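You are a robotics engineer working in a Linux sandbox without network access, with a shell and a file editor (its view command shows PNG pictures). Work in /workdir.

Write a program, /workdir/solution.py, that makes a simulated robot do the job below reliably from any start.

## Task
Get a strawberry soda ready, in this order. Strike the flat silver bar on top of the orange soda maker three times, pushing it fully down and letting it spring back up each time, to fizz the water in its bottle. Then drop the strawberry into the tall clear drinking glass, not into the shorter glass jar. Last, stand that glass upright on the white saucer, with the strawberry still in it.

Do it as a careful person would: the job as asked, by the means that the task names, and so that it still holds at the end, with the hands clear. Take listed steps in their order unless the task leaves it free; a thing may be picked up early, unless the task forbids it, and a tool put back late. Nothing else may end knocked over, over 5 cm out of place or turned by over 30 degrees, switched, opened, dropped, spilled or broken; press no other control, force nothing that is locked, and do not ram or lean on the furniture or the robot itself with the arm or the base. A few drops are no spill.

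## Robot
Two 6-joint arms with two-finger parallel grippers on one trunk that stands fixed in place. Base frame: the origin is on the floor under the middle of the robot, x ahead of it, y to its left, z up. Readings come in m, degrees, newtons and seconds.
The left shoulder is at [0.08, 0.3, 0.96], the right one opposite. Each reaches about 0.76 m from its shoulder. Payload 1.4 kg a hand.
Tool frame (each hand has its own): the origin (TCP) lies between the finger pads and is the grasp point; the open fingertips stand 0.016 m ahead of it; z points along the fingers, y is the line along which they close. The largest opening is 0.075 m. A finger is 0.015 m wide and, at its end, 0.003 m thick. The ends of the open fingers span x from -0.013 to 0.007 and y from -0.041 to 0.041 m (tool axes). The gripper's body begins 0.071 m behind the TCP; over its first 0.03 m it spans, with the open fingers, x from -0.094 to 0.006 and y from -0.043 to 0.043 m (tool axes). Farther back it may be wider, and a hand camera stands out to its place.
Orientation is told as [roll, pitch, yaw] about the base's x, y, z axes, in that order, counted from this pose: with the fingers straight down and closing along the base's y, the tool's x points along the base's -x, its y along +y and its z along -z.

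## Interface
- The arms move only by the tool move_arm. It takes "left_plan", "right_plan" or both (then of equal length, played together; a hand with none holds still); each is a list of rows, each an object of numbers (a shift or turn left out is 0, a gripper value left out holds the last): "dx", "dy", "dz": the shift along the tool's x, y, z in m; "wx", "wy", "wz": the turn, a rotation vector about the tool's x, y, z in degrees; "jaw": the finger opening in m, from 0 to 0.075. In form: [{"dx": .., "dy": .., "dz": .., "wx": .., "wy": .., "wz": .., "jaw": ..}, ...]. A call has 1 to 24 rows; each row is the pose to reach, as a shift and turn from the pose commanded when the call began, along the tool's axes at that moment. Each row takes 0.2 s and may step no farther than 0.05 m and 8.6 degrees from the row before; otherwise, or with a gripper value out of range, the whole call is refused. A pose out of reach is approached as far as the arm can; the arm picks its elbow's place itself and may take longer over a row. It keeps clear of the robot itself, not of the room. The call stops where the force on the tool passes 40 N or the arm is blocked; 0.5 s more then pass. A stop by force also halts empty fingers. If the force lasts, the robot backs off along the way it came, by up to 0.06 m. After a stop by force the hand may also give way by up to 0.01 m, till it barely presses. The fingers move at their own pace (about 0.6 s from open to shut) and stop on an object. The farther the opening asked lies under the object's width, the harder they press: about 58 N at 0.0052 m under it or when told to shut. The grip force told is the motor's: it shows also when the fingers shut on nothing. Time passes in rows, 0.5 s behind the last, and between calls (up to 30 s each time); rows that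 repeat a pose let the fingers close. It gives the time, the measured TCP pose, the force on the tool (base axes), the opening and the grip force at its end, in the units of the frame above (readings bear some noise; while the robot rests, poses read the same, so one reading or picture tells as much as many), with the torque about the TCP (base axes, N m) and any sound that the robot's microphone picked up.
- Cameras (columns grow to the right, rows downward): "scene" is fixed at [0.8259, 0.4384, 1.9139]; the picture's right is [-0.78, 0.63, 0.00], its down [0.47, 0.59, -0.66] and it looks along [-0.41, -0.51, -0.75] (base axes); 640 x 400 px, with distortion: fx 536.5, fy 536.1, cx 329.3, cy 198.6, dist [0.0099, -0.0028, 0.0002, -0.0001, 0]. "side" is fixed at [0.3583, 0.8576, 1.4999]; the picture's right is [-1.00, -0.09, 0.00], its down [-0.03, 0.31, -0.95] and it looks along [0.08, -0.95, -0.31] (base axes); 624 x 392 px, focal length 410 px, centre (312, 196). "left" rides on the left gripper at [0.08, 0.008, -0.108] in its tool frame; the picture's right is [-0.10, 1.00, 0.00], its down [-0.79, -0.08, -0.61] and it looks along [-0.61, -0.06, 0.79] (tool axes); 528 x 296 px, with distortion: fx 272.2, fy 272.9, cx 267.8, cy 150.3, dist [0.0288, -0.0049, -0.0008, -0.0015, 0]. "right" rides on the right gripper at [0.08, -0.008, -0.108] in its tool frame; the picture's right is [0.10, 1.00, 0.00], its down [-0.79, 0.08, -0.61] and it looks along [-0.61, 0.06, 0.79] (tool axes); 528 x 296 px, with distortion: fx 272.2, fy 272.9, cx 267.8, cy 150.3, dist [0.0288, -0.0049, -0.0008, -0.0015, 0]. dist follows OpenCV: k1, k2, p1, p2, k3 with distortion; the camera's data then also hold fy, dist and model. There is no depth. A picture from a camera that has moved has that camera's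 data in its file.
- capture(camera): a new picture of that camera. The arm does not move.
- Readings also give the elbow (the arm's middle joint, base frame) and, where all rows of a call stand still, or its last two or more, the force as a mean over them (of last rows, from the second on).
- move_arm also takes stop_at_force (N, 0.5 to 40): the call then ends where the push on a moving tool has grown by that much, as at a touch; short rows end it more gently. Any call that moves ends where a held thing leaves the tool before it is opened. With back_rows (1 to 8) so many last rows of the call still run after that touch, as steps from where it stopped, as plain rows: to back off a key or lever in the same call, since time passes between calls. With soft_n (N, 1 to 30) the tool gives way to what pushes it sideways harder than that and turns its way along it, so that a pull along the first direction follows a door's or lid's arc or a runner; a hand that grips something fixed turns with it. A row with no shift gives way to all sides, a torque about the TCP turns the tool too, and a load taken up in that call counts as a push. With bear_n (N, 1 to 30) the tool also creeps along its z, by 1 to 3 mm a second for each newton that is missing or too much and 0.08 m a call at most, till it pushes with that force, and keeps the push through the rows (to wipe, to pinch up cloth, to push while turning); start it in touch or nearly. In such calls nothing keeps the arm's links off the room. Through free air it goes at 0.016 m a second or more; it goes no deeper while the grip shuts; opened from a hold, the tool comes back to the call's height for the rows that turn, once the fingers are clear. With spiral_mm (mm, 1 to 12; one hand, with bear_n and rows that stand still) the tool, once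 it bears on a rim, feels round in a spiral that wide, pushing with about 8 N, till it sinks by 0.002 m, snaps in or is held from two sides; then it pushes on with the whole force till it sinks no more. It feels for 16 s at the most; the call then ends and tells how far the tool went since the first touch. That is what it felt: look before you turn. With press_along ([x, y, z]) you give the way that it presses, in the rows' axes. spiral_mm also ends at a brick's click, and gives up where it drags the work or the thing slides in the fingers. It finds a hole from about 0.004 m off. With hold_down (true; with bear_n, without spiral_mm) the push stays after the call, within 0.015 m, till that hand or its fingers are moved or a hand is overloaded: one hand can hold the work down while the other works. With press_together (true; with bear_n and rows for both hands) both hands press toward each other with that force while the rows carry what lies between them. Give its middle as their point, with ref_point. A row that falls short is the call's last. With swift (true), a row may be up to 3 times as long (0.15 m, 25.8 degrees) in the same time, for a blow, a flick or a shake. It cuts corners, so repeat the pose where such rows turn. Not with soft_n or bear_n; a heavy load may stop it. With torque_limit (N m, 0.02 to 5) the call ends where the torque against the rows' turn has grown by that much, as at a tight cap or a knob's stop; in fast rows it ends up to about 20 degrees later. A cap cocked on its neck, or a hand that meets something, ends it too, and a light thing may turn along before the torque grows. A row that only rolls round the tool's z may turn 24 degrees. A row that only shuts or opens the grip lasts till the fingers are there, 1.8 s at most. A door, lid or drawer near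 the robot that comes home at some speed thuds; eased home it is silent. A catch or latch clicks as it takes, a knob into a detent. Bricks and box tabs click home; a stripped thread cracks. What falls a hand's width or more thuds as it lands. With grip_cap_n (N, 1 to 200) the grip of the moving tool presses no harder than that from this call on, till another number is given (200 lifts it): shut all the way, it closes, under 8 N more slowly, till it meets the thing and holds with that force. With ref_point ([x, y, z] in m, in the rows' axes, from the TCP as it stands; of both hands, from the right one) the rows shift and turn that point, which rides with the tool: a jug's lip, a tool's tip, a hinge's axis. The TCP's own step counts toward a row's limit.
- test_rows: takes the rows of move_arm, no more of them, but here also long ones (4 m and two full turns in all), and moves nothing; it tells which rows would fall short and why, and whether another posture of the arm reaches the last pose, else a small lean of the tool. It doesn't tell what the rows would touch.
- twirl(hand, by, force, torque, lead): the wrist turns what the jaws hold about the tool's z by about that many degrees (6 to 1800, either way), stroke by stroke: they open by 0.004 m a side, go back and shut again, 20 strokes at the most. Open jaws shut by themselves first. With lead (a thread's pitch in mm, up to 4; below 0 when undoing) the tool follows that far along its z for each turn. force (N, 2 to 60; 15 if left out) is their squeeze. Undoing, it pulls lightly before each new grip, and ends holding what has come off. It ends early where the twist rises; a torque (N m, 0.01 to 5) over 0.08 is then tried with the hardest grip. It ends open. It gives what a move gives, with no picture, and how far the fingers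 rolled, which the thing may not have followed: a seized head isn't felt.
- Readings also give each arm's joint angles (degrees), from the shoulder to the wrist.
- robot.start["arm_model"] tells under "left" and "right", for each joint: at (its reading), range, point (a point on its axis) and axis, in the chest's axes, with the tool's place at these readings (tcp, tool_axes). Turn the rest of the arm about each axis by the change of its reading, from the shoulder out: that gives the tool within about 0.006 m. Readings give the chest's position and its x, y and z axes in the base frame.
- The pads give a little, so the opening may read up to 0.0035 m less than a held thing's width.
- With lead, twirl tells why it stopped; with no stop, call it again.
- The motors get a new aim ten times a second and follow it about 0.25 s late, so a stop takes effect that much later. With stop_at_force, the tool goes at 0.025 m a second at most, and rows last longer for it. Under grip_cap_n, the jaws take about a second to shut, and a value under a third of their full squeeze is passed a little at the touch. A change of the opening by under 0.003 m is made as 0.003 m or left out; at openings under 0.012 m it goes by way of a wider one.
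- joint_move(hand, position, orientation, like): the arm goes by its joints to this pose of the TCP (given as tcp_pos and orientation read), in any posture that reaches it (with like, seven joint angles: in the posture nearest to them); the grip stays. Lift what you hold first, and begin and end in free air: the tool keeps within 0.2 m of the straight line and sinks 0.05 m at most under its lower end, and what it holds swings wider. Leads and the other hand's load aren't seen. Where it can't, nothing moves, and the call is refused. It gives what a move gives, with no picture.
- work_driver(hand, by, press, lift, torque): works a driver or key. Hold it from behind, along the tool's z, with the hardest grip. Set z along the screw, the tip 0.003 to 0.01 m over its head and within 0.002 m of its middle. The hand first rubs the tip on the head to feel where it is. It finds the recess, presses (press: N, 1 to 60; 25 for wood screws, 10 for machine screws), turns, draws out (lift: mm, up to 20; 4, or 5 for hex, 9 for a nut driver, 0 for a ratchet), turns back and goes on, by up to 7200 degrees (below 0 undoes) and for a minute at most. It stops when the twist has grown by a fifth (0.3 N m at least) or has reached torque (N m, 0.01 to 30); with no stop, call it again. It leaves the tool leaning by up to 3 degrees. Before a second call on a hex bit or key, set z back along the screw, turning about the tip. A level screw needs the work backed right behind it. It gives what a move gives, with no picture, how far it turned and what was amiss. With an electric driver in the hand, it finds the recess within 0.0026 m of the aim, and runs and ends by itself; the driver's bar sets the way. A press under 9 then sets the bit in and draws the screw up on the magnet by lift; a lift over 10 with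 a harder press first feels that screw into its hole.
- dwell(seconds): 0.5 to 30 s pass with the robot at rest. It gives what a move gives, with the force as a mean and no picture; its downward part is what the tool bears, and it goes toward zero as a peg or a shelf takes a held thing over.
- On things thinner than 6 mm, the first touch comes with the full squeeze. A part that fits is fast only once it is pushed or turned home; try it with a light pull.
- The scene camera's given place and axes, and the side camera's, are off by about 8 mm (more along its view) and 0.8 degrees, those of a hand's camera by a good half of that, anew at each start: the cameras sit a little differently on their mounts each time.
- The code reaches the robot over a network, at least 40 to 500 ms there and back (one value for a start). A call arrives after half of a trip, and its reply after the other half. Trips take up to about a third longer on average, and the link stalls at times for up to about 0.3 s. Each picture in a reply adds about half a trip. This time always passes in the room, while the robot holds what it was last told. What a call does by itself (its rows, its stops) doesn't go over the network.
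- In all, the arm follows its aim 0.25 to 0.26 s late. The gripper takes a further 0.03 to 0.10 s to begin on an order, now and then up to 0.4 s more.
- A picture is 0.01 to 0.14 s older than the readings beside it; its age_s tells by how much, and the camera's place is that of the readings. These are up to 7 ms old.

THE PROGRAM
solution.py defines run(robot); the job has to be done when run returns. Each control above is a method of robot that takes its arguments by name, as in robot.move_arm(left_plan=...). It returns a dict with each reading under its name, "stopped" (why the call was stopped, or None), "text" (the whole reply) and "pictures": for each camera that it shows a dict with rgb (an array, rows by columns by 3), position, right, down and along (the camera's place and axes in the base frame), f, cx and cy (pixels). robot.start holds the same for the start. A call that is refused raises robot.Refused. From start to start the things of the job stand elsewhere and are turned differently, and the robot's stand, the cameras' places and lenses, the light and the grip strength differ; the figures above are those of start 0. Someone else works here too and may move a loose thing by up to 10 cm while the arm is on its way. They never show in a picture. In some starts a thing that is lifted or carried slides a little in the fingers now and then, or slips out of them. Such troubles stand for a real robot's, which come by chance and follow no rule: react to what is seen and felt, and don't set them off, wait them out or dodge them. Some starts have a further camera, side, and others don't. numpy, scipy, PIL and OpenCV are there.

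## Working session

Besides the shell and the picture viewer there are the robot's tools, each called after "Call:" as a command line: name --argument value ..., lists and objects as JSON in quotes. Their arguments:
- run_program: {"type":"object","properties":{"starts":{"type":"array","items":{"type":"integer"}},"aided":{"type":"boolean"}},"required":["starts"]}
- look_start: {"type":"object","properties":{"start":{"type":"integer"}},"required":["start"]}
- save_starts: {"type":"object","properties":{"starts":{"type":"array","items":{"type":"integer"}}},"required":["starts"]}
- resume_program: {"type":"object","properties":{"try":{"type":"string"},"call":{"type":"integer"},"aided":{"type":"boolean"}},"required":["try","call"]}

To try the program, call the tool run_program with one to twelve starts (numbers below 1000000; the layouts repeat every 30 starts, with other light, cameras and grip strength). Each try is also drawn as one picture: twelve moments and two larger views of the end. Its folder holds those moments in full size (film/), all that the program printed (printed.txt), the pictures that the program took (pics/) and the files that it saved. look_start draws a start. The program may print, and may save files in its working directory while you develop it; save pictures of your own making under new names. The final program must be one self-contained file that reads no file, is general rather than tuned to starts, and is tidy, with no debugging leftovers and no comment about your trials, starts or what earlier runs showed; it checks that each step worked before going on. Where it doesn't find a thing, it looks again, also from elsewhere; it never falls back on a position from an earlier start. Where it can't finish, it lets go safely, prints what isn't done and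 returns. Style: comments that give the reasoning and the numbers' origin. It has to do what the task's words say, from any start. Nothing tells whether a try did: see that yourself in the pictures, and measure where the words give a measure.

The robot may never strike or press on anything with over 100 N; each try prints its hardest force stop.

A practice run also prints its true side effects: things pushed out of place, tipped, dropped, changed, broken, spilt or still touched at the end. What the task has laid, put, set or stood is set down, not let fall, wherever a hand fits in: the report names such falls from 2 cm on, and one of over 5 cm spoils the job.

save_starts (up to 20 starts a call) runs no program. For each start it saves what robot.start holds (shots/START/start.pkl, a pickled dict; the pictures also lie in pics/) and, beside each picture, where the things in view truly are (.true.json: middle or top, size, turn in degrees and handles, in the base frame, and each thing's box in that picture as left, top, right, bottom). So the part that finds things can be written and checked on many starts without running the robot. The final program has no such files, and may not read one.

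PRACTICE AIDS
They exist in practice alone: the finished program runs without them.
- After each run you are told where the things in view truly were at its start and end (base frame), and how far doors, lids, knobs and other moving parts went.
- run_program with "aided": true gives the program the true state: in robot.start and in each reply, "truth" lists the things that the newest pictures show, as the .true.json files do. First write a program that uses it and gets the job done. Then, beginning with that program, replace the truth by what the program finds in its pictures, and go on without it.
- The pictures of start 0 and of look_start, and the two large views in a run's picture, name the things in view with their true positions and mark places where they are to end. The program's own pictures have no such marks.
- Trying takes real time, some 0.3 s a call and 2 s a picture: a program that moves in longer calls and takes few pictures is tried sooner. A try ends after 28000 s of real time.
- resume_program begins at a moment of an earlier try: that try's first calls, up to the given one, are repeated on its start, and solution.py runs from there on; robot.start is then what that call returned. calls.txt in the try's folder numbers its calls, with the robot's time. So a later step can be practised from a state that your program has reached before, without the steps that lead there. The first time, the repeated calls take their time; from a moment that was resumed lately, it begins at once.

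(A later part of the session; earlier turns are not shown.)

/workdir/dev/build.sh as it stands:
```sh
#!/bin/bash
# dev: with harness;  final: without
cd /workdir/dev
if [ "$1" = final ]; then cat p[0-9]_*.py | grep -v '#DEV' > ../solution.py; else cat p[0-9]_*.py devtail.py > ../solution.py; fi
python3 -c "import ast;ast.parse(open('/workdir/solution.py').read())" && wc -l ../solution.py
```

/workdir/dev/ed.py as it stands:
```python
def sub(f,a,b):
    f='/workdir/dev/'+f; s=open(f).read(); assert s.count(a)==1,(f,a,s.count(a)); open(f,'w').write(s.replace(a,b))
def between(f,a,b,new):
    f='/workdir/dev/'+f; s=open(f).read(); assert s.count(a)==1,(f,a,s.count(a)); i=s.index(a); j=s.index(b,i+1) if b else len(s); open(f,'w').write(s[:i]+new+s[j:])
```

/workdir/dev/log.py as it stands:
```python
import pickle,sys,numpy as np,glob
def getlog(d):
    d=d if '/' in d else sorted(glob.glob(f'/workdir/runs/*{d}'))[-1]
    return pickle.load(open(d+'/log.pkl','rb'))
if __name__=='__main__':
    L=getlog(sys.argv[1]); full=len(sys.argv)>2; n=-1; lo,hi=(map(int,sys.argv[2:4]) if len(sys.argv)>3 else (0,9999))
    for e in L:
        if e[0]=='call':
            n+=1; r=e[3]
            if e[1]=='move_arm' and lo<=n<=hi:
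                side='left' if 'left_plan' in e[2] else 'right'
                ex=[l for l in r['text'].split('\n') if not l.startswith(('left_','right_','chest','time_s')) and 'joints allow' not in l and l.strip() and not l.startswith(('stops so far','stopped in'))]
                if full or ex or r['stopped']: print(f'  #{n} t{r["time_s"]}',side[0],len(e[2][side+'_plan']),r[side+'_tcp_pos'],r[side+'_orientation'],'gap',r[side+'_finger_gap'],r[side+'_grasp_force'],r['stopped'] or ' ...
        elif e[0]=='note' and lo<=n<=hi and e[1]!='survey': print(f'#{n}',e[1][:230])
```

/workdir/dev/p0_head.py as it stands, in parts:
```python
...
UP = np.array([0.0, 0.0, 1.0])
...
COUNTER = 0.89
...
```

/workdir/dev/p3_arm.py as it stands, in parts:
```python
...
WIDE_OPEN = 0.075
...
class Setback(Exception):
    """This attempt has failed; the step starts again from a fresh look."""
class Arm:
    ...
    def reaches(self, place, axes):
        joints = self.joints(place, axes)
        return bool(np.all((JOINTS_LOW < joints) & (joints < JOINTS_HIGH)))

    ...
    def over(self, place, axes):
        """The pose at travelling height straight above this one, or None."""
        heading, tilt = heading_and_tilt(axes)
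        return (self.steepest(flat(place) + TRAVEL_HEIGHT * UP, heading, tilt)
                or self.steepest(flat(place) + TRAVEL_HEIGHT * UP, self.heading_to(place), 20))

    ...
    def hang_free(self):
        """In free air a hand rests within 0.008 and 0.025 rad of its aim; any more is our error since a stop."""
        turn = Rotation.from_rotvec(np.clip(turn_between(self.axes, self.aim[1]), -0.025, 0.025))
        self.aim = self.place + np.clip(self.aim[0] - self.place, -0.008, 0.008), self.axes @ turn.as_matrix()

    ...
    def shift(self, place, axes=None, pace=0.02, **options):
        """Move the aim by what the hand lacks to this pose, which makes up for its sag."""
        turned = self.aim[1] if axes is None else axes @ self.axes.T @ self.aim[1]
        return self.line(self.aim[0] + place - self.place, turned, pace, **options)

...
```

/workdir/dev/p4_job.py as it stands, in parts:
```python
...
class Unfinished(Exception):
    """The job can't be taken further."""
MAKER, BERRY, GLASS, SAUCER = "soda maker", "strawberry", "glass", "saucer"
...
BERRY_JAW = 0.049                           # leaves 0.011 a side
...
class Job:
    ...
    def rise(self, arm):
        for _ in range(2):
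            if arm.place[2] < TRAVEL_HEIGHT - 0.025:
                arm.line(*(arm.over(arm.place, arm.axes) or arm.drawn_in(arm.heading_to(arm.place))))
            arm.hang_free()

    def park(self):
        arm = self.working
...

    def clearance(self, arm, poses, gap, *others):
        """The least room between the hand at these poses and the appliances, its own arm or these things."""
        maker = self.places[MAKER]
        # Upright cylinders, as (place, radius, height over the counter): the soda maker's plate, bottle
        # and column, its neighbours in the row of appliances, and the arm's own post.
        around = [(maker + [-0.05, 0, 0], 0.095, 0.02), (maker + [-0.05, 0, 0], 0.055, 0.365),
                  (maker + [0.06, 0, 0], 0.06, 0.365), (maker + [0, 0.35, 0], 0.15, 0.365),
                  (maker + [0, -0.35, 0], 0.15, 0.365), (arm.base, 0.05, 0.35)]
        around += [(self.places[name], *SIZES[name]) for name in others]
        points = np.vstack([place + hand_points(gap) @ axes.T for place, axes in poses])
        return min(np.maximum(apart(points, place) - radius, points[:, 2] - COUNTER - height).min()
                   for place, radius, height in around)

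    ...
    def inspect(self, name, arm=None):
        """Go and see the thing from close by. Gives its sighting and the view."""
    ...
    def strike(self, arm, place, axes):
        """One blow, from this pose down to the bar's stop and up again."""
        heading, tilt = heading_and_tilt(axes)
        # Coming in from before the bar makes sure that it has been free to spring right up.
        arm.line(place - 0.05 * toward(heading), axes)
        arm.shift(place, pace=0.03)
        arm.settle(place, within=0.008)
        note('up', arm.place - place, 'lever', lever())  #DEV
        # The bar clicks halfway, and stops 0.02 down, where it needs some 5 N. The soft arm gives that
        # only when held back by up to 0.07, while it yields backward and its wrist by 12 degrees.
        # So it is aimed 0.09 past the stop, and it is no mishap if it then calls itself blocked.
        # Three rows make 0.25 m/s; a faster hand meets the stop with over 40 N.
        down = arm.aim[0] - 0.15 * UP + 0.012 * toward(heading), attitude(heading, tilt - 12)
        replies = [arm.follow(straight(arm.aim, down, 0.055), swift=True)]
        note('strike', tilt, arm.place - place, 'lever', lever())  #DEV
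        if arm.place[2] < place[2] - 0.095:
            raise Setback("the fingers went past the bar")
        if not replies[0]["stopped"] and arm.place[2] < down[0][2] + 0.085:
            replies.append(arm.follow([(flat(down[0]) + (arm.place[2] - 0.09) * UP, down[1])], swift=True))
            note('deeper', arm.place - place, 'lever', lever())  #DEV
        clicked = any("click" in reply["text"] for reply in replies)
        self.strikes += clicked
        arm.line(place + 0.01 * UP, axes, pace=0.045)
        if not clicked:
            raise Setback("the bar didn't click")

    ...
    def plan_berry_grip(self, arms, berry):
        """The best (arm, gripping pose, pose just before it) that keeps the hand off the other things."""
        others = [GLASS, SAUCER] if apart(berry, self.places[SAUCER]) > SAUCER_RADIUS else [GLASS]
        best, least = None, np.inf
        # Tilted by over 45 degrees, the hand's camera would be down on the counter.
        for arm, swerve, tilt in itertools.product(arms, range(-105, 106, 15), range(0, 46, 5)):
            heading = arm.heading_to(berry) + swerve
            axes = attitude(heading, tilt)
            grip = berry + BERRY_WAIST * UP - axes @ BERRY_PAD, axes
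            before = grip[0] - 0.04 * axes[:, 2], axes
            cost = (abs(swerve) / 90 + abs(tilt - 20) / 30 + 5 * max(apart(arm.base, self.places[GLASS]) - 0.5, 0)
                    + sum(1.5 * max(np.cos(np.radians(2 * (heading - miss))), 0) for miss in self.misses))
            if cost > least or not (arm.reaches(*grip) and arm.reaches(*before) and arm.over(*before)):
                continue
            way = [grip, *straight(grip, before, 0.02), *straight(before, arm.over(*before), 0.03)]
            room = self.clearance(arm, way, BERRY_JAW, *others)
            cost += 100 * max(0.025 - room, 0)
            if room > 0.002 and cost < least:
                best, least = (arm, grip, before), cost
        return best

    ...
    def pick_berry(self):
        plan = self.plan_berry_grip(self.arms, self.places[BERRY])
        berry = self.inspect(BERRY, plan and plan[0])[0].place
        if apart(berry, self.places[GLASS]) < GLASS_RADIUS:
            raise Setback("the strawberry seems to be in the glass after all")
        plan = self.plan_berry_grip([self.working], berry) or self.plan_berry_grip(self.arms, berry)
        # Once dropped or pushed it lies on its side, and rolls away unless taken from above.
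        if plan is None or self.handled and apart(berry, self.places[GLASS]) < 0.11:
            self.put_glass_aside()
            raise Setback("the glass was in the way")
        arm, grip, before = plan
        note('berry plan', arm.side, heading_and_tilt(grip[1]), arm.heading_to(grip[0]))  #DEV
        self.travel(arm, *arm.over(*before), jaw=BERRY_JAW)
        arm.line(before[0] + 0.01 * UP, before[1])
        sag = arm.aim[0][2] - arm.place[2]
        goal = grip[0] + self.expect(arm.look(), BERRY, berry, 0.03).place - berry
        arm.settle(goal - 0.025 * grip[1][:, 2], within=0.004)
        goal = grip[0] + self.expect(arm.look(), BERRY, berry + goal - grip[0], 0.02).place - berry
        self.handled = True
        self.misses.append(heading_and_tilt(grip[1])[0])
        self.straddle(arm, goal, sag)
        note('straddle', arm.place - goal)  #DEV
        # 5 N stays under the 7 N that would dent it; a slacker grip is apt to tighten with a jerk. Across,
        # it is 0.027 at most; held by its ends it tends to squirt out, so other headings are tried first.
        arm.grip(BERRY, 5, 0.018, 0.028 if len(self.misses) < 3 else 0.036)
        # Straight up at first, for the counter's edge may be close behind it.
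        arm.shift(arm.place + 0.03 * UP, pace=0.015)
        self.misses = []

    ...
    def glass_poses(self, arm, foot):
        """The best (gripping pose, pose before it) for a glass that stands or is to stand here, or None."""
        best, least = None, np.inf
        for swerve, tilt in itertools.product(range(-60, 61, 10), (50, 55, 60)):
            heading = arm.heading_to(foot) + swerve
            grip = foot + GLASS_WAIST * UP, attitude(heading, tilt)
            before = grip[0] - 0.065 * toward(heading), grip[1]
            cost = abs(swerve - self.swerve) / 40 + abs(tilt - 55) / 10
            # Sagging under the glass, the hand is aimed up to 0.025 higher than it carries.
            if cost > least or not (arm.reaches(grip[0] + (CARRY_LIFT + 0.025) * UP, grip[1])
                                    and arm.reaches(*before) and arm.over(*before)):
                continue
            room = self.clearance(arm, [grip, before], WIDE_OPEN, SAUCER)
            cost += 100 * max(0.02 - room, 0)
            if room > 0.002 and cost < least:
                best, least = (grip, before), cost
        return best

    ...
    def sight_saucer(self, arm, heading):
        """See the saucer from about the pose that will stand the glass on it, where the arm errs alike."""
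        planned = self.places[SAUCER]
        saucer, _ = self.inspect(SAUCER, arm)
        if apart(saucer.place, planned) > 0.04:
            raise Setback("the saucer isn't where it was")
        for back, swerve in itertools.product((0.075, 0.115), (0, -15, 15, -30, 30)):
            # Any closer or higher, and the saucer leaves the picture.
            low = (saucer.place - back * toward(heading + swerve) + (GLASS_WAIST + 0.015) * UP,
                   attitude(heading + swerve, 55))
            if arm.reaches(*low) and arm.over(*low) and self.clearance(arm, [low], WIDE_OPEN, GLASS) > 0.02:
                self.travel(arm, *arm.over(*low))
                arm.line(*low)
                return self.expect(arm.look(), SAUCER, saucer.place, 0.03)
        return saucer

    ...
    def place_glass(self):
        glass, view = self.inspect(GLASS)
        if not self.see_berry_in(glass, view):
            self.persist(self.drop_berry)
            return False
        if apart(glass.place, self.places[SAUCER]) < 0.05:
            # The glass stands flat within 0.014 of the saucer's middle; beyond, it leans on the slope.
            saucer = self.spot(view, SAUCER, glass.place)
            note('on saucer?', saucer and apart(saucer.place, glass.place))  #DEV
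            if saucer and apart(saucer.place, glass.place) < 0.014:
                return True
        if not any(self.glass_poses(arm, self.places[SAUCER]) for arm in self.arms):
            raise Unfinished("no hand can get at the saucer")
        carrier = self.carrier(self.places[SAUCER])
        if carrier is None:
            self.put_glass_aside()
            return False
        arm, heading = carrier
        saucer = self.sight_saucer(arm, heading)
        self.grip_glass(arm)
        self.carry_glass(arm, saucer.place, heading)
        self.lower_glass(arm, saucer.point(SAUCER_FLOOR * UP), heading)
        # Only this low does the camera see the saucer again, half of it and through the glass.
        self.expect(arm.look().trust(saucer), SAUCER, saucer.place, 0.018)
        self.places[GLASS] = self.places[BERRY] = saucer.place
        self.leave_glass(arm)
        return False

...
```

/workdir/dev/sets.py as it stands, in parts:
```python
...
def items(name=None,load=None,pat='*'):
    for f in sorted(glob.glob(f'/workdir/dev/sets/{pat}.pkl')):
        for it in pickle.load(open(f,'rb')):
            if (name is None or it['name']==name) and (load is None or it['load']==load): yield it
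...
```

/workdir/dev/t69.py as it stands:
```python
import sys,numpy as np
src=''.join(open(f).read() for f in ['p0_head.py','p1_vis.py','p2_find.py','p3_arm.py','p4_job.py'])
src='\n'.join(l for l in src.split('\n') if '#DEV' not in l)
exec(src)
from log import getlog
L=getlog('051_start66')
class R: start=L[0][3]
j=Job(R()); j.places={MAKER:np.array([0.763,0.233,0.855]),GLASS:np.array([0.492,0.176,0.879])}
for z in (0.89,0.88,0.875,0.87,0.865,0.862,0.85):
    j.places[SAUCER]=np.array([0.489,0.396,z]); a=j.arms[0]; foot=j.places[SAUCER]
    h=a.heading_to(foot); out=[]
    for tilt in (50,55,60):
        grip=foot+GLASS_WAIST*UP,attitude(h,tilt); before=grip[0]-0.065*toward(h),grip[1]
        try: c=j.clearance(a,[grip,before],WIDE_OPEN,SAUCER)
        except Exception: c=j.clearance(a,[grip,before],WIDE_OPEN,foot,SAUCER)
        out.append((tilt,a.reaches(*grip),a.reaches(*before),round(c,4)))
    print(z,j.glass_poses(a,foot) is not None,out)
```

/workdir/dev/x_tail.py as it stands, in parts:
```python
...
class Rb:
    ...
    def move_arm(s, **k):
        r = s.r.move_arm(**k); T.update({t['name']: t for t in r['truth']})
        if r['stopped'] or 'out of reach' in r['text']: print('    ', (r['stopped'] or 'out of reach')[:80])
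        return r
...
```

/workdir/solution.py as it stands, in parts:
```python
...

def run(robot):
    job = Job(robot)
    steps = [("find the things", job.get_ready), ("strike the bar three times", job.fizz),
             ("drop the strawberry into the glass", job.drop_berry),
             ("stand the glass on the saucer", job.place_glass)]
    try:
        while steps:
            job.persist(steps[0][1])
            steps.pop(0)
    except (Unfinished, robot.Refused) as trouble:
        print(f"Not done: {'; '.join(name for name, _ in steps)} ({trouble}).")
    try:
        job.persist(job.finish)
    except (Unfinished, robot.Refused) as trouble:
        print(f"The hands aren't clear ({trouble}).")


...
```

```bash
cd /workdir/dev; for f in p3_arm p4_job; do cp $f.py old/${f}_c10.py; done; python3 - <<'E'
from ed import sub
f='p4_job.py'
sub(f,'''    def clearance(self, arm, poses, gap, *others):
        """The least room between the hand at these poses and the appliances, its own arm or these things."""
''','''    def clearance(self, arm, poses, gap, foot, *others):
        """The least room between the hand at these poses and the appliances, its own arm or these things.

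        The counter is taken to be level with the foot that the poses aim at, as that errs with them.
        """
''')
sub(f,"points[:, 2] - COUNTER - height).min()","points[:, 2] - foot[2] - height).min()")
sub(f,"self.clearance(arm, way, BERRY_JAW, *others)","self.clearance(arm, way, BERRY_JAW, berry, *others)")
sub(f,"self.clearance(arm, [grip, before], WIDE_OPEN, SAUCER)","self.clearance(arm, [grip, before], WIDE_OPEN, foot, SAUCER)")
sub(f,"if arm.reaches(*low) and arm.over(*low) and self.clearance(arm, [low], WIDE_OPEN, GLASS) > 0.02:",
"""if (arm.reaches(*low) and arm.over(*low)
                    and self.clearance(arm, [low], WIDE_OPEN, saucer.place, GLASS) > 0.02):""")
sub(f,'''            raise Unfinished("no hand can get at the saucer")
''','''            self.inspect(SAUCER)
            raise Setback("no hand can get at the saucer")
''')
sub(f,'''        # Coming in from before the bar makes sure that it has been free to spring right up.
''','''        arm.hang_free()
        # Coming in from before the bar makes sure that it has been free to spring right up.
''')
E
python3 t69.py; grep -n "clearance" p4_job.py
```

```text
0.89 True [(50, True, True, np.float64(0.0263)), (55, True, True, np.float64(0.0271)), (60, True, True, np.float64(0.028))]
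0.88 True [(50, True, True, np.float64(0.0263)), (55, True, True, np.float64(0.0271)), (60, True, True, np.float64(0.028))]
0.875 True [(50, True, True, np.float64(0.0263)), (55, True, True, np.float64(0.0271)), (60, True, True, np.float64(0.028))]
0.87 True [(50, True, True, np.float64(0.0263)), (55, True, True, np.float64(0.0271)), (60, True, True, np.float64(0.028))]
0.865 True [(50, True, True, np.float64(0.0263)), (55, True, True, np.float64(0.0271)), (60, True, True, np.float64(0.028))]
0.862 True [(50, True, True, np.float64(0.0263)), (55, True, True, np.float64(0.0271)), (60, True, True, np.float64(0.028))]
0.85 True [(50, True, True, np.float64(0.0263)), (55, True, True, np.float64(0.0271)), (60, True, True, np.float64(0.028))]
102:    def clearance(self, arm, poses, gap, foot, *others):
319:            room = self.clearance(arm, way, BERRY_JAW, berry, *others)
442:            room = self.clearance(arm, [grip, before], WIDE_OPEN, foot, SAUCER)
468:                    and self.clearance(arm, [low], WIDE_OPEN, saucer.place, GLASS) > 0.02):
```

```bash
cd /workdir/dev; cat > mkreplay.py <<'E'
import sys,pprint
from log import getlog
L=getlog(sys.argv[1]); lo,hi=int(sys.argv[2]),int(sys.argv[3]); extra=eval(sys.argv[4]) if len(sys.argv)>4 else {}
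c=[e for e in L if e[0]=='call']
calls=[(n,c[n][1],{**c[n][2],**extra.get(n,{})}) for n in range(lo,hi+1)]
open('/workdir/solution.py','w').write('CALLS='+repr(calls)+'''
def run(robot):
    for n,name,kw in CALLS:
        r=getattr(robot,name)(**kw)
        if name=='move_arm':
            s='left' if 'left_plan' in kw else 'right'
            print(n,r['time_s'],r[s+'_finger_gap'],r[s+'_grasp_force'],r['stopped'] or '')
''')
E
python3 mkreplay.py 051_start72 93 103 "{93:{'grip_cap_n':2}}"; sed -n 90,96p ../runs/051_start72/calls.txt | cut -c1-200
```

```text
90 136.2 s move_arm
91 137.0 s move_arm
92 139.5 s move_arm
93 140.8 s move_arm
94 142.9 s move_arm
95 145.0 s move_arm
96 145.1 s capture
```

Call:
resume_program --try "051_start72" --call 92 --aided true

```text
start 72: the program ran to its end; ended at 152 s after 11 calls; force stops 0; side effects: berry is still touched; picture: runs/052_start72/film.png
truly, at the start (base frame, m): soda maker lever middle [0.766, 0.17, 1.245], turned to -0.0 degrees (shut 0.0, open 8.0); strawberry middle [0.568, 0.193, 0.905], turned -172.0 degrees; water glass middle [0.502, 0.014, 0.945], turned -88.0 degrees; saucer middle [0.479, 0.376, 0.902], turned 109.0 degrees; berry bowl middle [0.53, -0.55, 0.916], turned 90.0 degrees; utensil drawer middle [0.6, 0.4, 0.748], slid to 0.0 (shut 0.0, open 0.359); spoon drawer middle [0.601, -0.185, 0.748], slid to 0.0 (shut 0.0, open 0.359); scrub brush middle [0.51, 0.59, 0.925], turned 90.0 degrees; ice maker water jug middle [0.709, -0.306, 0.995], turned -90.0 degrees; ice bin middle [0.71, -0.194, 0.965], turned -90.0 degrees
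truly, at the end (base frame, m): soda maker lever middle [0.766, 0.17, 1.245], turned to -0.0 degrees (shut 0.0, open 8.0); strawberry middle [0.504, 0.016, 1.03], turned 168.0 degrees; water glass middle [0.502, 0.014, 0.945], turned -88.0 degrees; saucer middle [0.479, 0.376, 0.902], turned 109.0 degrees; soda maker bottle middle [0.73, 0.17, 1.012], turned -90.0 degrees; soda maker seal middle [0.73, 0.17, 1.138], slid to -0.0 (shut 0.0, open 0.008); ice bin middle [0.71, -0.194, 0.965], turned -90.0 degrees; berry bowl middle [0.53, -0.55, 0.916], turned 90.0 degrees; soda maker middle [0.78, 0.17, 1.055], turned -90.0 degrees; spoon drawer middle [0.601, -0.185, 0.748], slid to 0.0 (shut 0.0, open 0.359); ice maker button middle [0.676, -0.31, 1.15], slid to -0.0 (shut 0.0, open 0.004); ice maker water jug middle [0.709, -0.306, 0.995], turned -90.0 degrees; ice maker middle [0.78, -0.25, 1.035], turned -90.0 degrees
truly, parts that move: soda maker lever turns from 0 (shut) to 8 (open) degrees: -0 at the start, -0 to 7.3 on the way, -0 at the end; utensil drawer slides from 0 (shut) to 359 (open) mm: 0 at the start, 0 to 0 on the way, 0 at the end; spoon drawer slides from 0 (shut) to 359 (open) mm: 0 at the start, 0 to 0 on the way, 0 at the end; soda maker seal slides from 0 (shut) to 8 (open) mm: -0 at the start, -0 to 6.8 on the way, -0 at the end; ice maker button slides from 0 (shut) to 4 (open) mm: -0 at the start, -0 to -0 on the way, -0 at the end; yogurt maker button slides from 0 (shut) to 4 (open) mm: -0 at the start, -0 to -0 on the way, -0 at the end
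93 140.8 0.0249 4.2 
94 143.1 0.0228 17.3 
95 145.2 0.0231 5.8 
97 146.7 0.0231 5.7 
98 147.7 0.0231 5.7 
99 148.6 0.0231 6.0 
100 149.4 0.0231 5.9 
101 150.3 0.0231 5.5 
102 151.1 0.0231 5.6 
103 152.0 0.0231 5.8
```

```bash
cd /workdir/dev; cat > t70.py <<'E'
import sys,numpy as np
from scipy.spatial.transform import Rotation
from log import getlog
L=getlog(sys.argv[1]); lo,hi=int(sys.argv[2]),int(sys.argv[3])
c=[e for e in L if e[0]=='call']
for n in range(lo,hi+1):
    e=c[n]; r=e[3]
    if e[1]!='move_arm': continue
    s='left' if 'left_plan' in e[2] else 'right'
    b=[t for t in r.get('truth',[]) if t['name']=='strawberry']
    A=Rotation.from_euler('xyz',r[s+'_orientation'],degrees=True).as_matrix()@np.diag([-1.,1,-1])
    print(n,r['time_s'],r[s+'_finger_gap'],r[s+'_grasp_force'],list(r['pictures']),b and ((np.array(b[0]['centre'])-r[s+'_tcp_pos'])@A).round(4),b and {k:v for k,v in b[0].items() if k not in('name','centre','box')})
E
python3 t70.py 051_start72 90 104
```

```text
90 136.2 0.0489 0.0 [] [-0.0018  0.0001  0.0048] {'size': [0.027, 0.027, 0.031], 'yaw': -172.0, 'tilt': 0, 'foot_top_z': [0.89, 0.921]}
91 137.0 0.0489 0.0 [] [-0.0009 -0.0002  0.0065] {'size': [0.027, 0.027, 0.031], 'yaw': -172.0, 'tilt': 0, 'foot_top_z': [0.89, 0.921]}
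92 139.5 0.0249 4.7 [] [-0.0009  0.0009  0.0055] {'size': [0.027, 0.027, 0.031], 'yaw': -172.0, 'tilt': 0, 'foot_top_z': [0.89, 0.921]}
93 140.8 0.0249 4.0 [] [-0.0003 -0.      0.0063] {'size': [0.027, 0.027, 0.031], 'yaw': -172.0, 'tilt': 1, 'foot_top_z': [0.922, 0.954]}
94 142.9 0.0234 17.2 [] [0.0005 0.0018 0.0082] {'size': [0.027, 0.027, 0.031], 'yaw': -171.0, 'tilt': 17, 'foot_top_z': [1.029, 1.07]}
95 145.0 0.0225 5.7 [] [0.0002 0.0035 0.0089] {'size': [0.027, 0.027, 0.031], 'yaw': 167.0, 'tilt': 11, 'foot_top_z': [1.03, 1.066]}
97 147.2 0.0225 5.6 [] [0.0016 0.0023 0.0091] {'size': [0.027, 0.027, 0.031], 'yaw': 167.0, 'tilt': 21, 'foot_top_z': [1.042, 1.085]}
98 148.3 0.0225 4.8 [] [0.0026 0.0025 0.0101] {'size': [0.027, 0.027, 0.031], 'yaw': 167.0, 'tilt': 21, 'foot_top_z': [1.0, 1.042]}
99 149.2 0.0225 5.6 [] [0.002  0.0028 0.01  ] {'size': [0.027, 0.027, 0.031], 'yaw': 167.0, 'tilt': 20, 'foot_top_z': [1.002, 1.044]}
100 150.0 0.0225 5.3 [] [0.0017 0.0024 0.0105] {'size': [0.027, 0.027, 0.031], 'yaw': 168.0, 'tilt': 21, 'foot_top_z': [1.015, 1.058]}
101 150.9 0.0225 5.3 [] [0.0021 0.0034 0.0102] {'size': [0.027, 0.027, 0.031], 'yaw': 168.0, 'tilt': 21, 'foot_top_z': [1.015, 1.058]}
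102 151.8 0.0225 5.8 [] [0.0019 0.0025 0.0101] {'size': [0.027, 0.027, 0.031], 'yaw': 168.0, 'tilt': 21, 'foot_top_z': [1.006, 1.048]}
103 152.6 0.0225 5.4 [] [0.0019 0.0033 0.0093] {'size': [0.027, 0.027, 0.031], 'yaw': 168.0, 'tilt': 21, 'foot_top_z': [1.007, 1.049]}
```

```bash
cd /workdir/dev; cat t65.py; python3 t65.py 2>&1 | tail -50
```

```text
from log import *
import os
from scipy.spatial.transform import Rotation as Ro
rows=[]
for d in sorted(glob.glob('/workdir/runs/0[1-3]*_*')):
    if not os.path.exists(d+'/log.pkl'): continue
    try: L=getlog(d)
    except Exception: continue
    calls=[e for e in L if e[0]=='call']; n=-1
    for e in L:
        if e[0]=='call': n+=1
        elif e[0]=='note' and e[1].startswith('strawberry gap'):
            c=calls[n]; s='left' if 'left_plan' in c[2] else 'right'; seq=[]
            for x in calls[n:n+25]:
                if x[1]!='move_arm': continue
                r=x[3]
                if x is not c and any('jaw' in row for row in x[2].get(s+'_plan',[])): break
                b=[t for t in r.get('truth',[]) if t['name']=='strawberry']
                A=Ro.from_euler('xyz',r[s+'_orientation'],degrees=True).as_matrix()@np.diag([-1.,1,-1])
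                rel=(np.array(b[0]['centre'])-r[s+'_tcp_pos'])@A*1000 if b else np.full(3,np.nan)
                seq.append((r[s+'_finger_gap']*1000,r[s+'_grasp_force'],*rel,bool(r['stopped'])))
            seq=np.array(seq)
            if len(seq)>2 and (np.ptp(seq[1:,0])>0.9 or np.nanmax(np.abs(seq[1:,2:5]-seq[1,2:5]))>6):
                print(d.split('/')[-1],' '.join(f"{g:.1f}/{F:.0f}({x:.0f},{z:.0f}){'S' if st else ''}" for g,F,x,y,z,st in seq))
            rows.append(len(seq))
print(len(rows))
010_start4 24.7/6(3,7) 24.7/6(3,7) 24.7/6(3,6) 24.7/6(2,5) 24.7/6(1,5) 24.3/6(3,3) 24.3/6(2,1) 24.3/6(2,1) 24.3/6(2,0) 24.3/6(2,1) 24.3/6(2,0) 24.3/6(3,1) 24.3/6(2,1) 24.3/6(2,1) 24.3/6(3,1) 24.3/6(3,2) 24.3/6(2,1) 24.3/6(2,1) 24.3/6(3,1) 24.3/6(3,2)
010_start5 25.4/3(-6,0) 25.4/2(-5,1) 25.4/3(-6,0) 25.4/3(-4,0) 25.4/3(-5,-1) 25.4/3(-4,-1) 25.4/3(-4,-0) 25.4/3(-5,-1) 25.4/3(-5,-0) 25.4/3(-4,-1) 25.4/3(-4,-1) 25.4/3(-4,-0) 25.4/3(-5,-1) 25.4/3(-4,-0) 25.4/3(-4,-1) 25.4/3(-4,-1) 25.4/3(-5,-0) 25.4/2(-4,-2) 25.4/3(-4,0)
010_start6 25.5/2(-6,-0) 25.5/3(-6,0) 25.5/3(-5,1) 25.5/3(-6,1) 25.5/4(-7,-1) 25.5/2(-7,-2) 25.5/3(-7,-1) 25.5/3(-8,-2) 25.5/3(-6,0) 25.5/3(-6,-2) 25.5/3(-6,-2) 25.5/3(-8,-3) 25.5/2(-6,2) 25.5/2(-6,-2) 25.5/3(-6,-2) 25.5/2(-8,-3) 25.5/2(-6,1) 25.5/3(-7,-2)
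011_start12 30.1/5(2,7) 30.1/5(3,8) 13.1/0(112,89)S
012_start19 24.6/6(10,13) 24.6/6(9,13) 24.6/6(11,15) 24.6/7(5,11) 24.6/6(6,11) 24.6/6(6,11) 24.6/7(8,13) 24.6/6(11,12) 24.6/6(10,12) 24.6/7(10,12) 24.6/6(10,12) 24.6/6(10,12) 24.6/6(10,12) 24.6/6(9,13) 24.6/6(7,12)
012_start21 25.5/3(-3,7) 25.5/2(-3,7) 25.5/2(-2,8) 25.5/3(2,8) 25.5/3(5,10) 25.5/3(7,11) 25.5/2(6,10) 25.5/3(6,10) 25.5/3(7,10)
012_start25 25.5/3(-6,2) 25.5/3(-5,2) 25.5/3(-7,0) 25.5/3(-9,2) 25.5/2(-17,-9) 25.5/2(-7,3) 25.5/2(-9,2) 25.5/3(-9,2) 25.5/2(-9,1) 25.5/3(-9,2)
012_start27 24.5/6(3,5) 24.5/6(3,6) 24.5/6(3,6) 24.5/7(2,5) 24.5/6(2,7) 24.5/6(6,8) 24.5/6(7,9) 24.5/6(6,9)
014_start24 25.5/3(-6,2) 25.5/2(-7,3) 25.5/3(-7,2) 25.5/2(-8,5) 25.5/3(-8,3) 25.5/3(-8,4) 25.5/3(-8,4) 25.5/2(-8,4)
014_start29 24.3/8(3,7) 24.3/7(3,8) 24.3/8(3,7) 24.3/8(7,9) 24.3/7(9,9) 24.3/8(10,10) 24.3/7(10,10) 24.3/8(7,9) 24.3/8(9,9) 24.3/7(9,10) 24.3/7(9,10) 24.3/8(7,10) 24.3/8(9,10) 24.3/8(10,11) 24.3/8(9,10) 24.3/8(9,10) 24.3/7(9,10)
020_start29 24.3/8(-0,7) 24.3/7(-1,7) 24.3/8(-0,7) 24.3/8(3,9) 24.3/8(6,10) 24.3/8(6,10) 24.3/8(6,10) 24.3/8(2,11) 24.3/7(5,11) 24.3/8(6,12) 24.3/8(5,11) 24.3/8(5,12) 24.3/8(5,11) 24.3/8(6,12) 24.3/7(5,11)
021_start35 24.6/5(-8,3) 24.6/6(-18,-4) 24.6/5(4,11) 24.6/5(-5,2) 24.6/6(-5,0) 24.6/6(-6,0) 24.6/6(-5,0) 24.6/5(-6,1) 24.6/6(-6,-0)
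021_start38 24.5/6(-1,8) 24.5/7(-1,8) 23.6/6(1,10) 23.6/6(0,9) 23.6/5(4,11) 23.6/6(4,11) 23.6/6(4,12)
021_start40 24.4/7(9,3) 24.2/5(9,2) 23.7/6(11,4) 23.7/8(13,4) 23.7/6(17,7) 23.7/8(18,7) 23.5/5(18,7) 23.5/5(19,7) 23.5/5(19,7) 23.5/6(19,7) 23.5/6(19,6) 23.5/6(18,6) 23.5/5(19,7)
021_start43 25.2/4(-4,8) 23.5/17(-4,8) 22.6/6(-4,8) 22.6/6(-5,6) 22.6/6(-5,7) 22.6/6(-5,6) 22.6/6(-5,6)
022_start40 25.5/2(-1,8) 25.5/3(-2,8) 25.5/4(-2,7) 23.7/7(2,15) 23.7/6(1,14) 23.7/6(-0,14) 23.7/6(0,15) 23.7/6(-0,15) 23.7/6(-0,14) 23.7/7(-1,15)
022_start43 24.4/7(-4,8) 24.4/7(-4,7) 24.4/7(-4,8) 25.2/0(-4,6) 0.6/0(58,143)S
028_start36 21.8/7(-11,7) 21.8/7(-11,7) 21.1/5(-11,7) 20.7/4(-11,9)
028_start36 23.8/4(-16,7) 23.8/4(-15,7) 10.1/0(83,105)S
028_start43 23.8/4(-0,15) 23.8/5(-1,16) 23.8/4(-0,15) 22.3/5(-2,15)
029_start36 23.4/4(-4,6) 23.4/5(-4,6) 23.0/5(-6,5) 23.0/5(-7,4)
029_start36 25.7/3(0,2) 25.7/3(-0,2) 24.6/6(-0,-1) 24.6/6(-3,2)
029_start41 25.5/2(-1,5) 25.5/3(-2,6) 23.3/5(-1,6) 23.5/6(-1,4)
029_start41 25.5/3(1,17) 25.5/2(0,16) 0.0/0(81,119)S
029_start43 24.4/7(-2,10) 24.4/7(-3,10) 23.2/4(-2,12) 23.5/5(-3,7)
030_start33 25.5/4(4,9) 25.5/3(3,10) 22.7/2(3,13) 23.1/6(0,14)
030_start36 24.6/5(-7,1) 24.6/6(-6,2) 24.6/6(-8,-0) 24.6/6(-5,-0)
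030_start36 25.7/4(-6,4) 25.7/4(-7,4) 25.7/4(-9,1) 25.7/4(-5,-0) 25.7/5(-9,-5) 25.7/4(-9,-3) 25.7/4(-9,-3) 25.7/4(-8,-4) 25.7/4(-11,-4) 25.7/4(-10,-3)
030_start44 22.1/15(4,-1) 23.1/6(4,-1) 23.1/6(4,-1) 23.1/6(3,1) 23.1/6(3,1) 23.1/6(3,1) 23.1/6(3,1) 23.1/6(3,0) 23.1/6(2,1) 23.1/6(3,1)
032_start47 25.4/2(-1,8) 25.4/3(-1,8) 25.4/2(-0,8) 25.4/2(-3,2) 24.2/6(-3,-3) 25.0/7(-2,-4) 21.8/9(-3,-3) 19.5/17(-3,0)S 20.3/8(-3,2) 20.3/8(-3,1) 20.3/6(-2,-5) 20.3/8(-8,-5) 20.3/7(0,-0) 20.3/7(-7,-4) 20.3/7(-7,-3) 20.3/7(-8,-4) 20.3/8(-18,-8)S 20.3/7(-3,1) 20.3/8(-2,2) 20.3/7(-2,2)
032_start48 24.6/4(-6,5) 24.6/3(-5,5) 24.6/4(-7,3) 24.6/4(-9,6) 24.6/4(-11,4) 24.6/5(-10,5) 24.6/3(-10,4) 24.6/3(-10,3) 24.6/3(-10,4) 24.6/3(-10,4)
033_start49 24.5/7(-1,14) 24.5/6(-1,14) 24.5/6(1,16) 24.5/6(4,10) 24.5/7(6,13) 24.5/6(6,13) 24.5/6(6,13) 24.5/7(6,13)
033_start51 24.6/6(1,6) 24.6/6(1,7) 24.6/6(2,7) 24.6/6(5,8) 24.6/6(3,11) 24.6/5(2,7) 24.6/6(2,6) 24.6/6(3,6) 24.6/6(3,6) 24.6/6(2,6) 24.6/6(2,6) 24.6/6(2,6) 24.6/6(2,6)
033_start54 24.5/6(-4,1) 24.5/7(-5,2) 24.5/6(-5,-0) 24.5/6(-6,4) 24.5/6(-6,2) 24.5/7(-6,2) 24.5/6(-6,1) 24.5/6(-6,1) 24.5/6(-6,1)
033_start55 25.5/3(-8,-0) 25.5/3(-7,0) 25.5/3(-9,-3) 25.5/3(-10,0) 25.5/3(-10,-1) 25.5/2(-10,-1) 25.5/2(-10,-1) 25.5/3(-11,-1) 25.5/2(-11,-1) 25.5/3(-10,-1) 25.5/2(-11,-1)
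033_start56 25.6/2(6,7) 25.6/2(5,7) 25.6/2(5,8) 25.6/2(-0,5) 25.6/3(1,5) 25.6/2(1,6) 25.6/3(1,6) 25.6/2(1,6) 25.6/2(1,7)
134
```

```bash
cd /workdir/dev; python3 - <<'E'
from log import getlog
L=getlog('051_start72'); c=[e for e in L if e[0]=='call']
calls=[(n,c[n][1],c[n][2]) for n in range(93,104)]
open('replay72.py','w').write('CALLS='+repr(calls)+'\n')
E
cat replay72.py > ../solution.py; cat >> ../solution.py <<'E'
def run(robot):
    for n,name,kw in CALLS:
        if n==93:
            for row in kw['left_plan']: row['jaw']=robot.start['left_finger_gap']-0.0005
        r=getattr(robot,name)(**kw)
        if name=='move_arm':
            s='left'
            print(n,r['time_s'],r[s+'_finger_gap'],r[s+'_grasp_force'],r['stopped'] or '',[l for l in r['text'].split('\n') if not l.startswith(('left','right','chest','time','stops'))])
E
```

```text
(no output)
```

Call:
resume_program --try "051_start72" --call 92 --aided true

```text
start 72: the program ran to its end; ended at 151 s after 11 calls; force stops 0; side effects: berry is still touched; picture: runs/053_start72/film.png
truly, at the start (base frame, m): soda maker lever middle [0.766, 0.17, 1.245], turned to -0.0 degrees (shut 0.0, open 8.0); strawberry middle [0.568, 0.193, 0.905], turned -172.0 degrees; water glass middle [0.502, 0.014, 0.945], turned -88.0 degrees; saucer middle [0.479, 0.376, 0.902], turned 109.0 degrees; berry bowl middle [0.53, -0.55, 0.916], turned 90.0 degrees; utensil drawer middle [0.6, 0.4, 0.748], slid to 0.0 (shut 0.0, open 0.359); spoon drawer middle [0.601, -0.185, 0.748], slid to 0.0 (shut 0.0, open 0.359); scrub brush middle [0.51, 0.59, 0.925], turned 90.0 degrees; ice maker water jug middle [0.709, -0.306, 0.995], turned -90.0 degrees; ice bin middle [0.71, -0.194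, 0.965], turned -90.0 degrees
truly, at the end (base frame, m): soda maker lever middle [0.766, 0.17, 1.245], turned to -0.0 degrees (shut 0.0, open 8.0); strawberry middle [0.503, 0.015, 1.029], turned 167.0 degrees; water glass middle [0.502, 0.014, 0.945], turned -88.0 degrees; saucer middle [0.479, 0.376, 0.902], turned 109.0 degrees; soda maker bottle middle [0.73, 0.17, 1.012], turned -90.0 degrees; soda maker seal middle [0.73, 0.17, 1.138], slid to -0.0 (shut 0.0, open 0.008); ice bin middle [0.71, -0.194, 0.965], turned -90.0 degrees; berry bowl middle [0.53, -0.55, 0.916], turned 90.0 degrees; soda maker middle [0.78, 0.17, 1.055], turned -90.0 degrees; spoon drawer middle [0.601, -0.185, 0.748], slid to 0.0 (shut 0.0, open 0.359); ice maker button middle [0.676, -0.31, 1.15], slid to -0.0 (shut 0.0, open 0.004); ice maker water jug middle [0.709, -0.306, 0.995], turned -90.0 degrees; ice maker middle [0.78, -0.25, 1.035], turned -90.0 degrees
truly, parts that move: soda maker lever turns from 0 (shut) to 8 (open) degrees: -0 at the start, -0 to -0 on the way, -0 at the end; utensil drawer slides from 0 (shut) to 359 (open) mm: 0 at the start, 0 to 0 on the way, 0 at the end; spoon drawer slides from 0 (shut) to 359 (open) mm: 0 at the start, 0 to 0 on the way, 0 at the end; soda maker seal slides from 0 (shut) to 8 (open) mm: -0 at the start, -0 to -0 on the way, -0 at the end; ice maker button slides from 0 (shut) to 4 (open) mm: -0 at the start, -0 to -0 on the way, -0 at the end
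93 140.8 0.0249 4.2  []
94 142.2 0.0249 4.4  []
95 144.3 0.0249 4.9  []
97 145.8 0.0249 4.8  []
98 146.8 0.0249 4.8  []
99 147.7 0.0249 4.9  []
100 148.5 0.0249 4.6  []
101 149.4 0.0249 4.9  []
102 150.3 0.0249 4.7  []
103 151.1 0.0249 5.2  []
```

```bash
cd /workdir/dev; cat > ../solution.py <<'E'
def run(robot):
    s='left'
    def mv(rows,**kw):
        r=robot.move_arm(**{s+'_plan':rows},**kw); return round(r[s+'_finger_gap']*1000,1),r[s+'_grasp_force']
    for d in (0.0,0.0003,0.0006,-0.0003,0.001):
        out=[]
        for i in range(8):
            g,F=mv([{'jaw':0.0}],grip_cap_n=5)
            a=mv([{'jaw':g/1000-d}]); b=mv([{}]*5)
            out.append(f'{g}/{F}>{a[0]}/{a[1]}>{b[0]}/{b[1]}')
            mv([{'jaw':0.049}])
        print(d,' '.join(out))
E
```

```text
(no output)
```

Call:
resume_program --try "051_start72" --call 91

```text
start 72: the program crashed; ended at 386 s after 146 calls; force stops 0; side effects: berry broken; picture: runs/054_start72/film.png
truly, at the start (base frame, m): soda maker lever middle [0.766, 0.17, 1.245], turned to -0.0 degrees (shut 0.0, open 8.0); strawberry middle [0.568, 0.193, 0.905], turned -172.0 degrees; water glass middle [0.502, 0.014, 0.945], turned -88.0 degrees; saucer middle [0.479, 0.376, 0.902], turned 109.0 degrees; berry bowl middle [0.53, -0.55, 0.916], turned 90.0 degrees; utensil drawer middle [0.6, 0.4, 0.748], slid to 0.0 (shut 0.0, open 0.359); spoon drawer middle [0.601, -0.185, 0.748], slid to 0.0 (shut 0.0, open 0.359); scrub brush middle [0.51, 0.59, 0.925], turned 90.0 degrees; ice maker water jug middle [0.709, -0.306, 0.995], turned -90.0 degrees; ice bin middle [0.71, -0.194, 0.965], turned -90.0 degrees
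truly, at the end (base frame, m): soda maker lever middle [0.766, 0.17, 1.245], turned to -0.0 degrees (shut 0.0, open 8.0); strawberry middle [0.589, 0.187, 0.905], turned 171.0 degrees; water glass middle [0.502, 0.014, 0.945], turned -88.0 degrees; saucer middle [0.479, 0.376, 0.902], turned 109.0 degrees; soda maker bottle middle [0.73, 0.17, 1.012], turned -90.0 degrees; utensil drawer middle [0.6, 0.4, 0.748], slid to 0.0 (shut 0.0, open 0.359); soda maker seal middle [0.73, 0.17, 1.138], slid to -0.0 (shut 0.0, open 0.008); soda maker middle [0.78, 0.17, 1.055], turned -90.0 degrees; filtered water jug middle [0.765, 0.45, 0.964], turned -90.0 degrees; gravity water filter middle [0.78, 0.45, 0.989], turned -90.0 degrees; berry bowl middle [0.53, -0.55, 0.916], turned 90.0 degrees; water filter crock middle [0.78, 0.45, 1.143], turned -90.0 degrees; scrub brush middle [0.51, 0.59, 0.925], turned 90.0 degrees; spoon drawer middle [0.601, -0.185, 0.748], slid to 0.0 (shut 0.0, open 0.359); ice bin middle [0.71, -0.194, 0.965], turned -90.0 degrees; ice maker button middle [0.676, -0.31, 1.15], slid to -0.0 (shut 0.0, open 0.004)
truly, parts that move: soda maker lever turns from 0 (shut) to 8 (open) degrees: -0 at the start, -0 to 7.3 on the way, -0 at the end; utensil drawer slides from 0 (shut) to 359 (open) mm: 0 at the start, 0 to 0 on the way, 0 at the end; spoon drawer slides from 0 (shut) to 359 (open) mm: 0 at the start, 0 to 0 on the way, 0 at the end; soda maker seal slides from 0 (shut) to 8 (open) mm: -0 at the start, -0 to 6.8 on the way, -0 at the end; ice maker button slides from 0 (shut) to 4 (open) mm: -0 at the start, -0 to -0 on the way, -0 at the end; yogurt maker button slides from 0 (shut) to 4 (open) mm: -0 at the start, -0 to -0 on the way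, -0 at the end
0.0 24.9/5.4>24.9/5.0>24.9/5.1 24.6/5.1>24.6/5.3>24.6/5.1 24.6/5.1>24.6/5.2>24.6/5.3 24.6/4.9>24.6/5.4>24.6/5.1 24.6/5.2>24.6/5.4>24.6/5.2 24.6/5.5>24.6/5.7>24.6/5.0 24.6/5.3>24.6/5.2>24.6/5.5 24.6/5.3>24.6/4.5>24.6/4.8
0.0003 24.6/5.9>24.6/5.4>24.6/6.1 24.6/5.6>24.6/5.1>24.6/5.5 24.6/6.1>24.6/6.2>24.6/6.1 24.6/5.4>24.6/5.7>24.6/5.9 25.2/3.3>25.2/4.0>25.2/3.5 24.3/9.1>24.3/8.7>24.3/8.0 22.5/16.7>21.9/0.0>21.9/0.1 18.6/4.0>18.6/3.4>18.6/4.1
0.0006 18.3/4.5>18.3/4.6>18.3/4.6 18.0/6.6>18.0/6.8>18.0/6.3 18.6/3.5>18.6/3.7>18.6/3.9 18.6/3.1>18.6/2.7>18.6/4.0 17.7/9.0>16.8/0.0>16.8/0.0 12.6/4.9>12.6/4.6>12.6/4.8 12.6/5.2>12.6/4.7>12.6/5.4 12.6/5.9>12.6/6.2>12.6/5.7
-0.0003 10.2/31.0>11.1/2.9>11.4/5.7 12.3/5.0>12.3/5.0>12.3/5.1 12.3/7.2>13.5/1.3>12.0/8.3 11.7/8.2>12.9/5.5>12.6/3.8 12.3/4.6>12.3/5.4>12.3/4.4 11.1/21.3>11.7/8.9>11.7/9.4 11.4/8.2>11.4/8.2>11.4/7.9 12.3/4.2>12.3/4.4>12.3/3.6
Traceback (most recent call last):
  File "solution.py", line 9, in run
    a=mv([{'jaw':g/1000-d}]); b=mv([{}]*5)
  File "solution.py", line 4, in mv
    r=robot.move_arm(**{s+'_plan':rows},**kw); return round(r[s+'_finger_gap']*1000,1),r[s+'_grasp_force']
Refused: -0.001 is not a number from 0 to 0.075
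```

```bash
cd /workdir/dev; python3 - <<'E'
from ed import sub
f='p4_job.py'
sub(f,'''        # Straight up at first, for the counter's edge may be close behind it.
        arm.shift(arm.place + 0.03 * UP, pace=0.015)
''','''        # The fingers are told to stay as they are: they tighten only by 0.003 at a time, which crushes it.
        # Straight up at first, for the counter's edge may be close behind it.
        arm.shift(arm.place + 0.03 * UP, pace=0.015, jaw=arm.gap)
''')
E
./build.sh; cat summ.py
```

```text
1370 ../solution.py
import sys,glob,re,os
from log import *
for d in sorted(glob.glob(f'/workdir/runs/{sys.argv[1]}_*'),key=lambda d:int(d.split('start')[-1])):
    if not os.path.exists(d+'/log.pkl'): continue
    L=getlog(d); n=-1; out=[]; lev=[]; T={}; hist={}
    for e in L:
        if e[0]=='call':
            n+=1; r=e[3]
            for t in r.get('truth',[]):
                if t['name'] in('water glass','saucer','strawberry'):
                    c=np.array(t['centre']); h=hist.setdefault(t['name'],[(n,c)])
                    if np.linalg.norm(c-h[-1][1])>0.0025: h.append((n,c))
            if r.get('stopped'): out.append(f'#{n} STOP '+re.sub(r'.*hand\): |;.*|\(the read.*','',r['stopped'])[:60])
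        elif e[0]=='note':
            s=e[1]
            if s.startswith(('strike','deeper')): lev.append(s.split()[-1][:3])
            if s.startswith(('RESCUE','SETBACK','glass gap','on saucer','strawberry gap')): out.append(f'#{n} '+s[:50])
    g=hist['water glass']; s=hist['saucer']
    pre=[(k,((c-g[0][1])*1000).round().astype(int).tolist()) for k,c in g[1:] if np.linalg.norm(c-g[0][1])<0.03 and abs(c[2]-g[0][1][2])<0.004][:3]
    print(d.split('/')[-1],n,'calls; lever',' '.join(lev),'| final',((g[-1][1]-s[-1][1])*1000).round().astype(int).tolist(),'nudged',pre,'\n   ','; '.join(out)[:700], open(d+'/printed.txt').read().strip().replace('\n',' ')[-200:])
```

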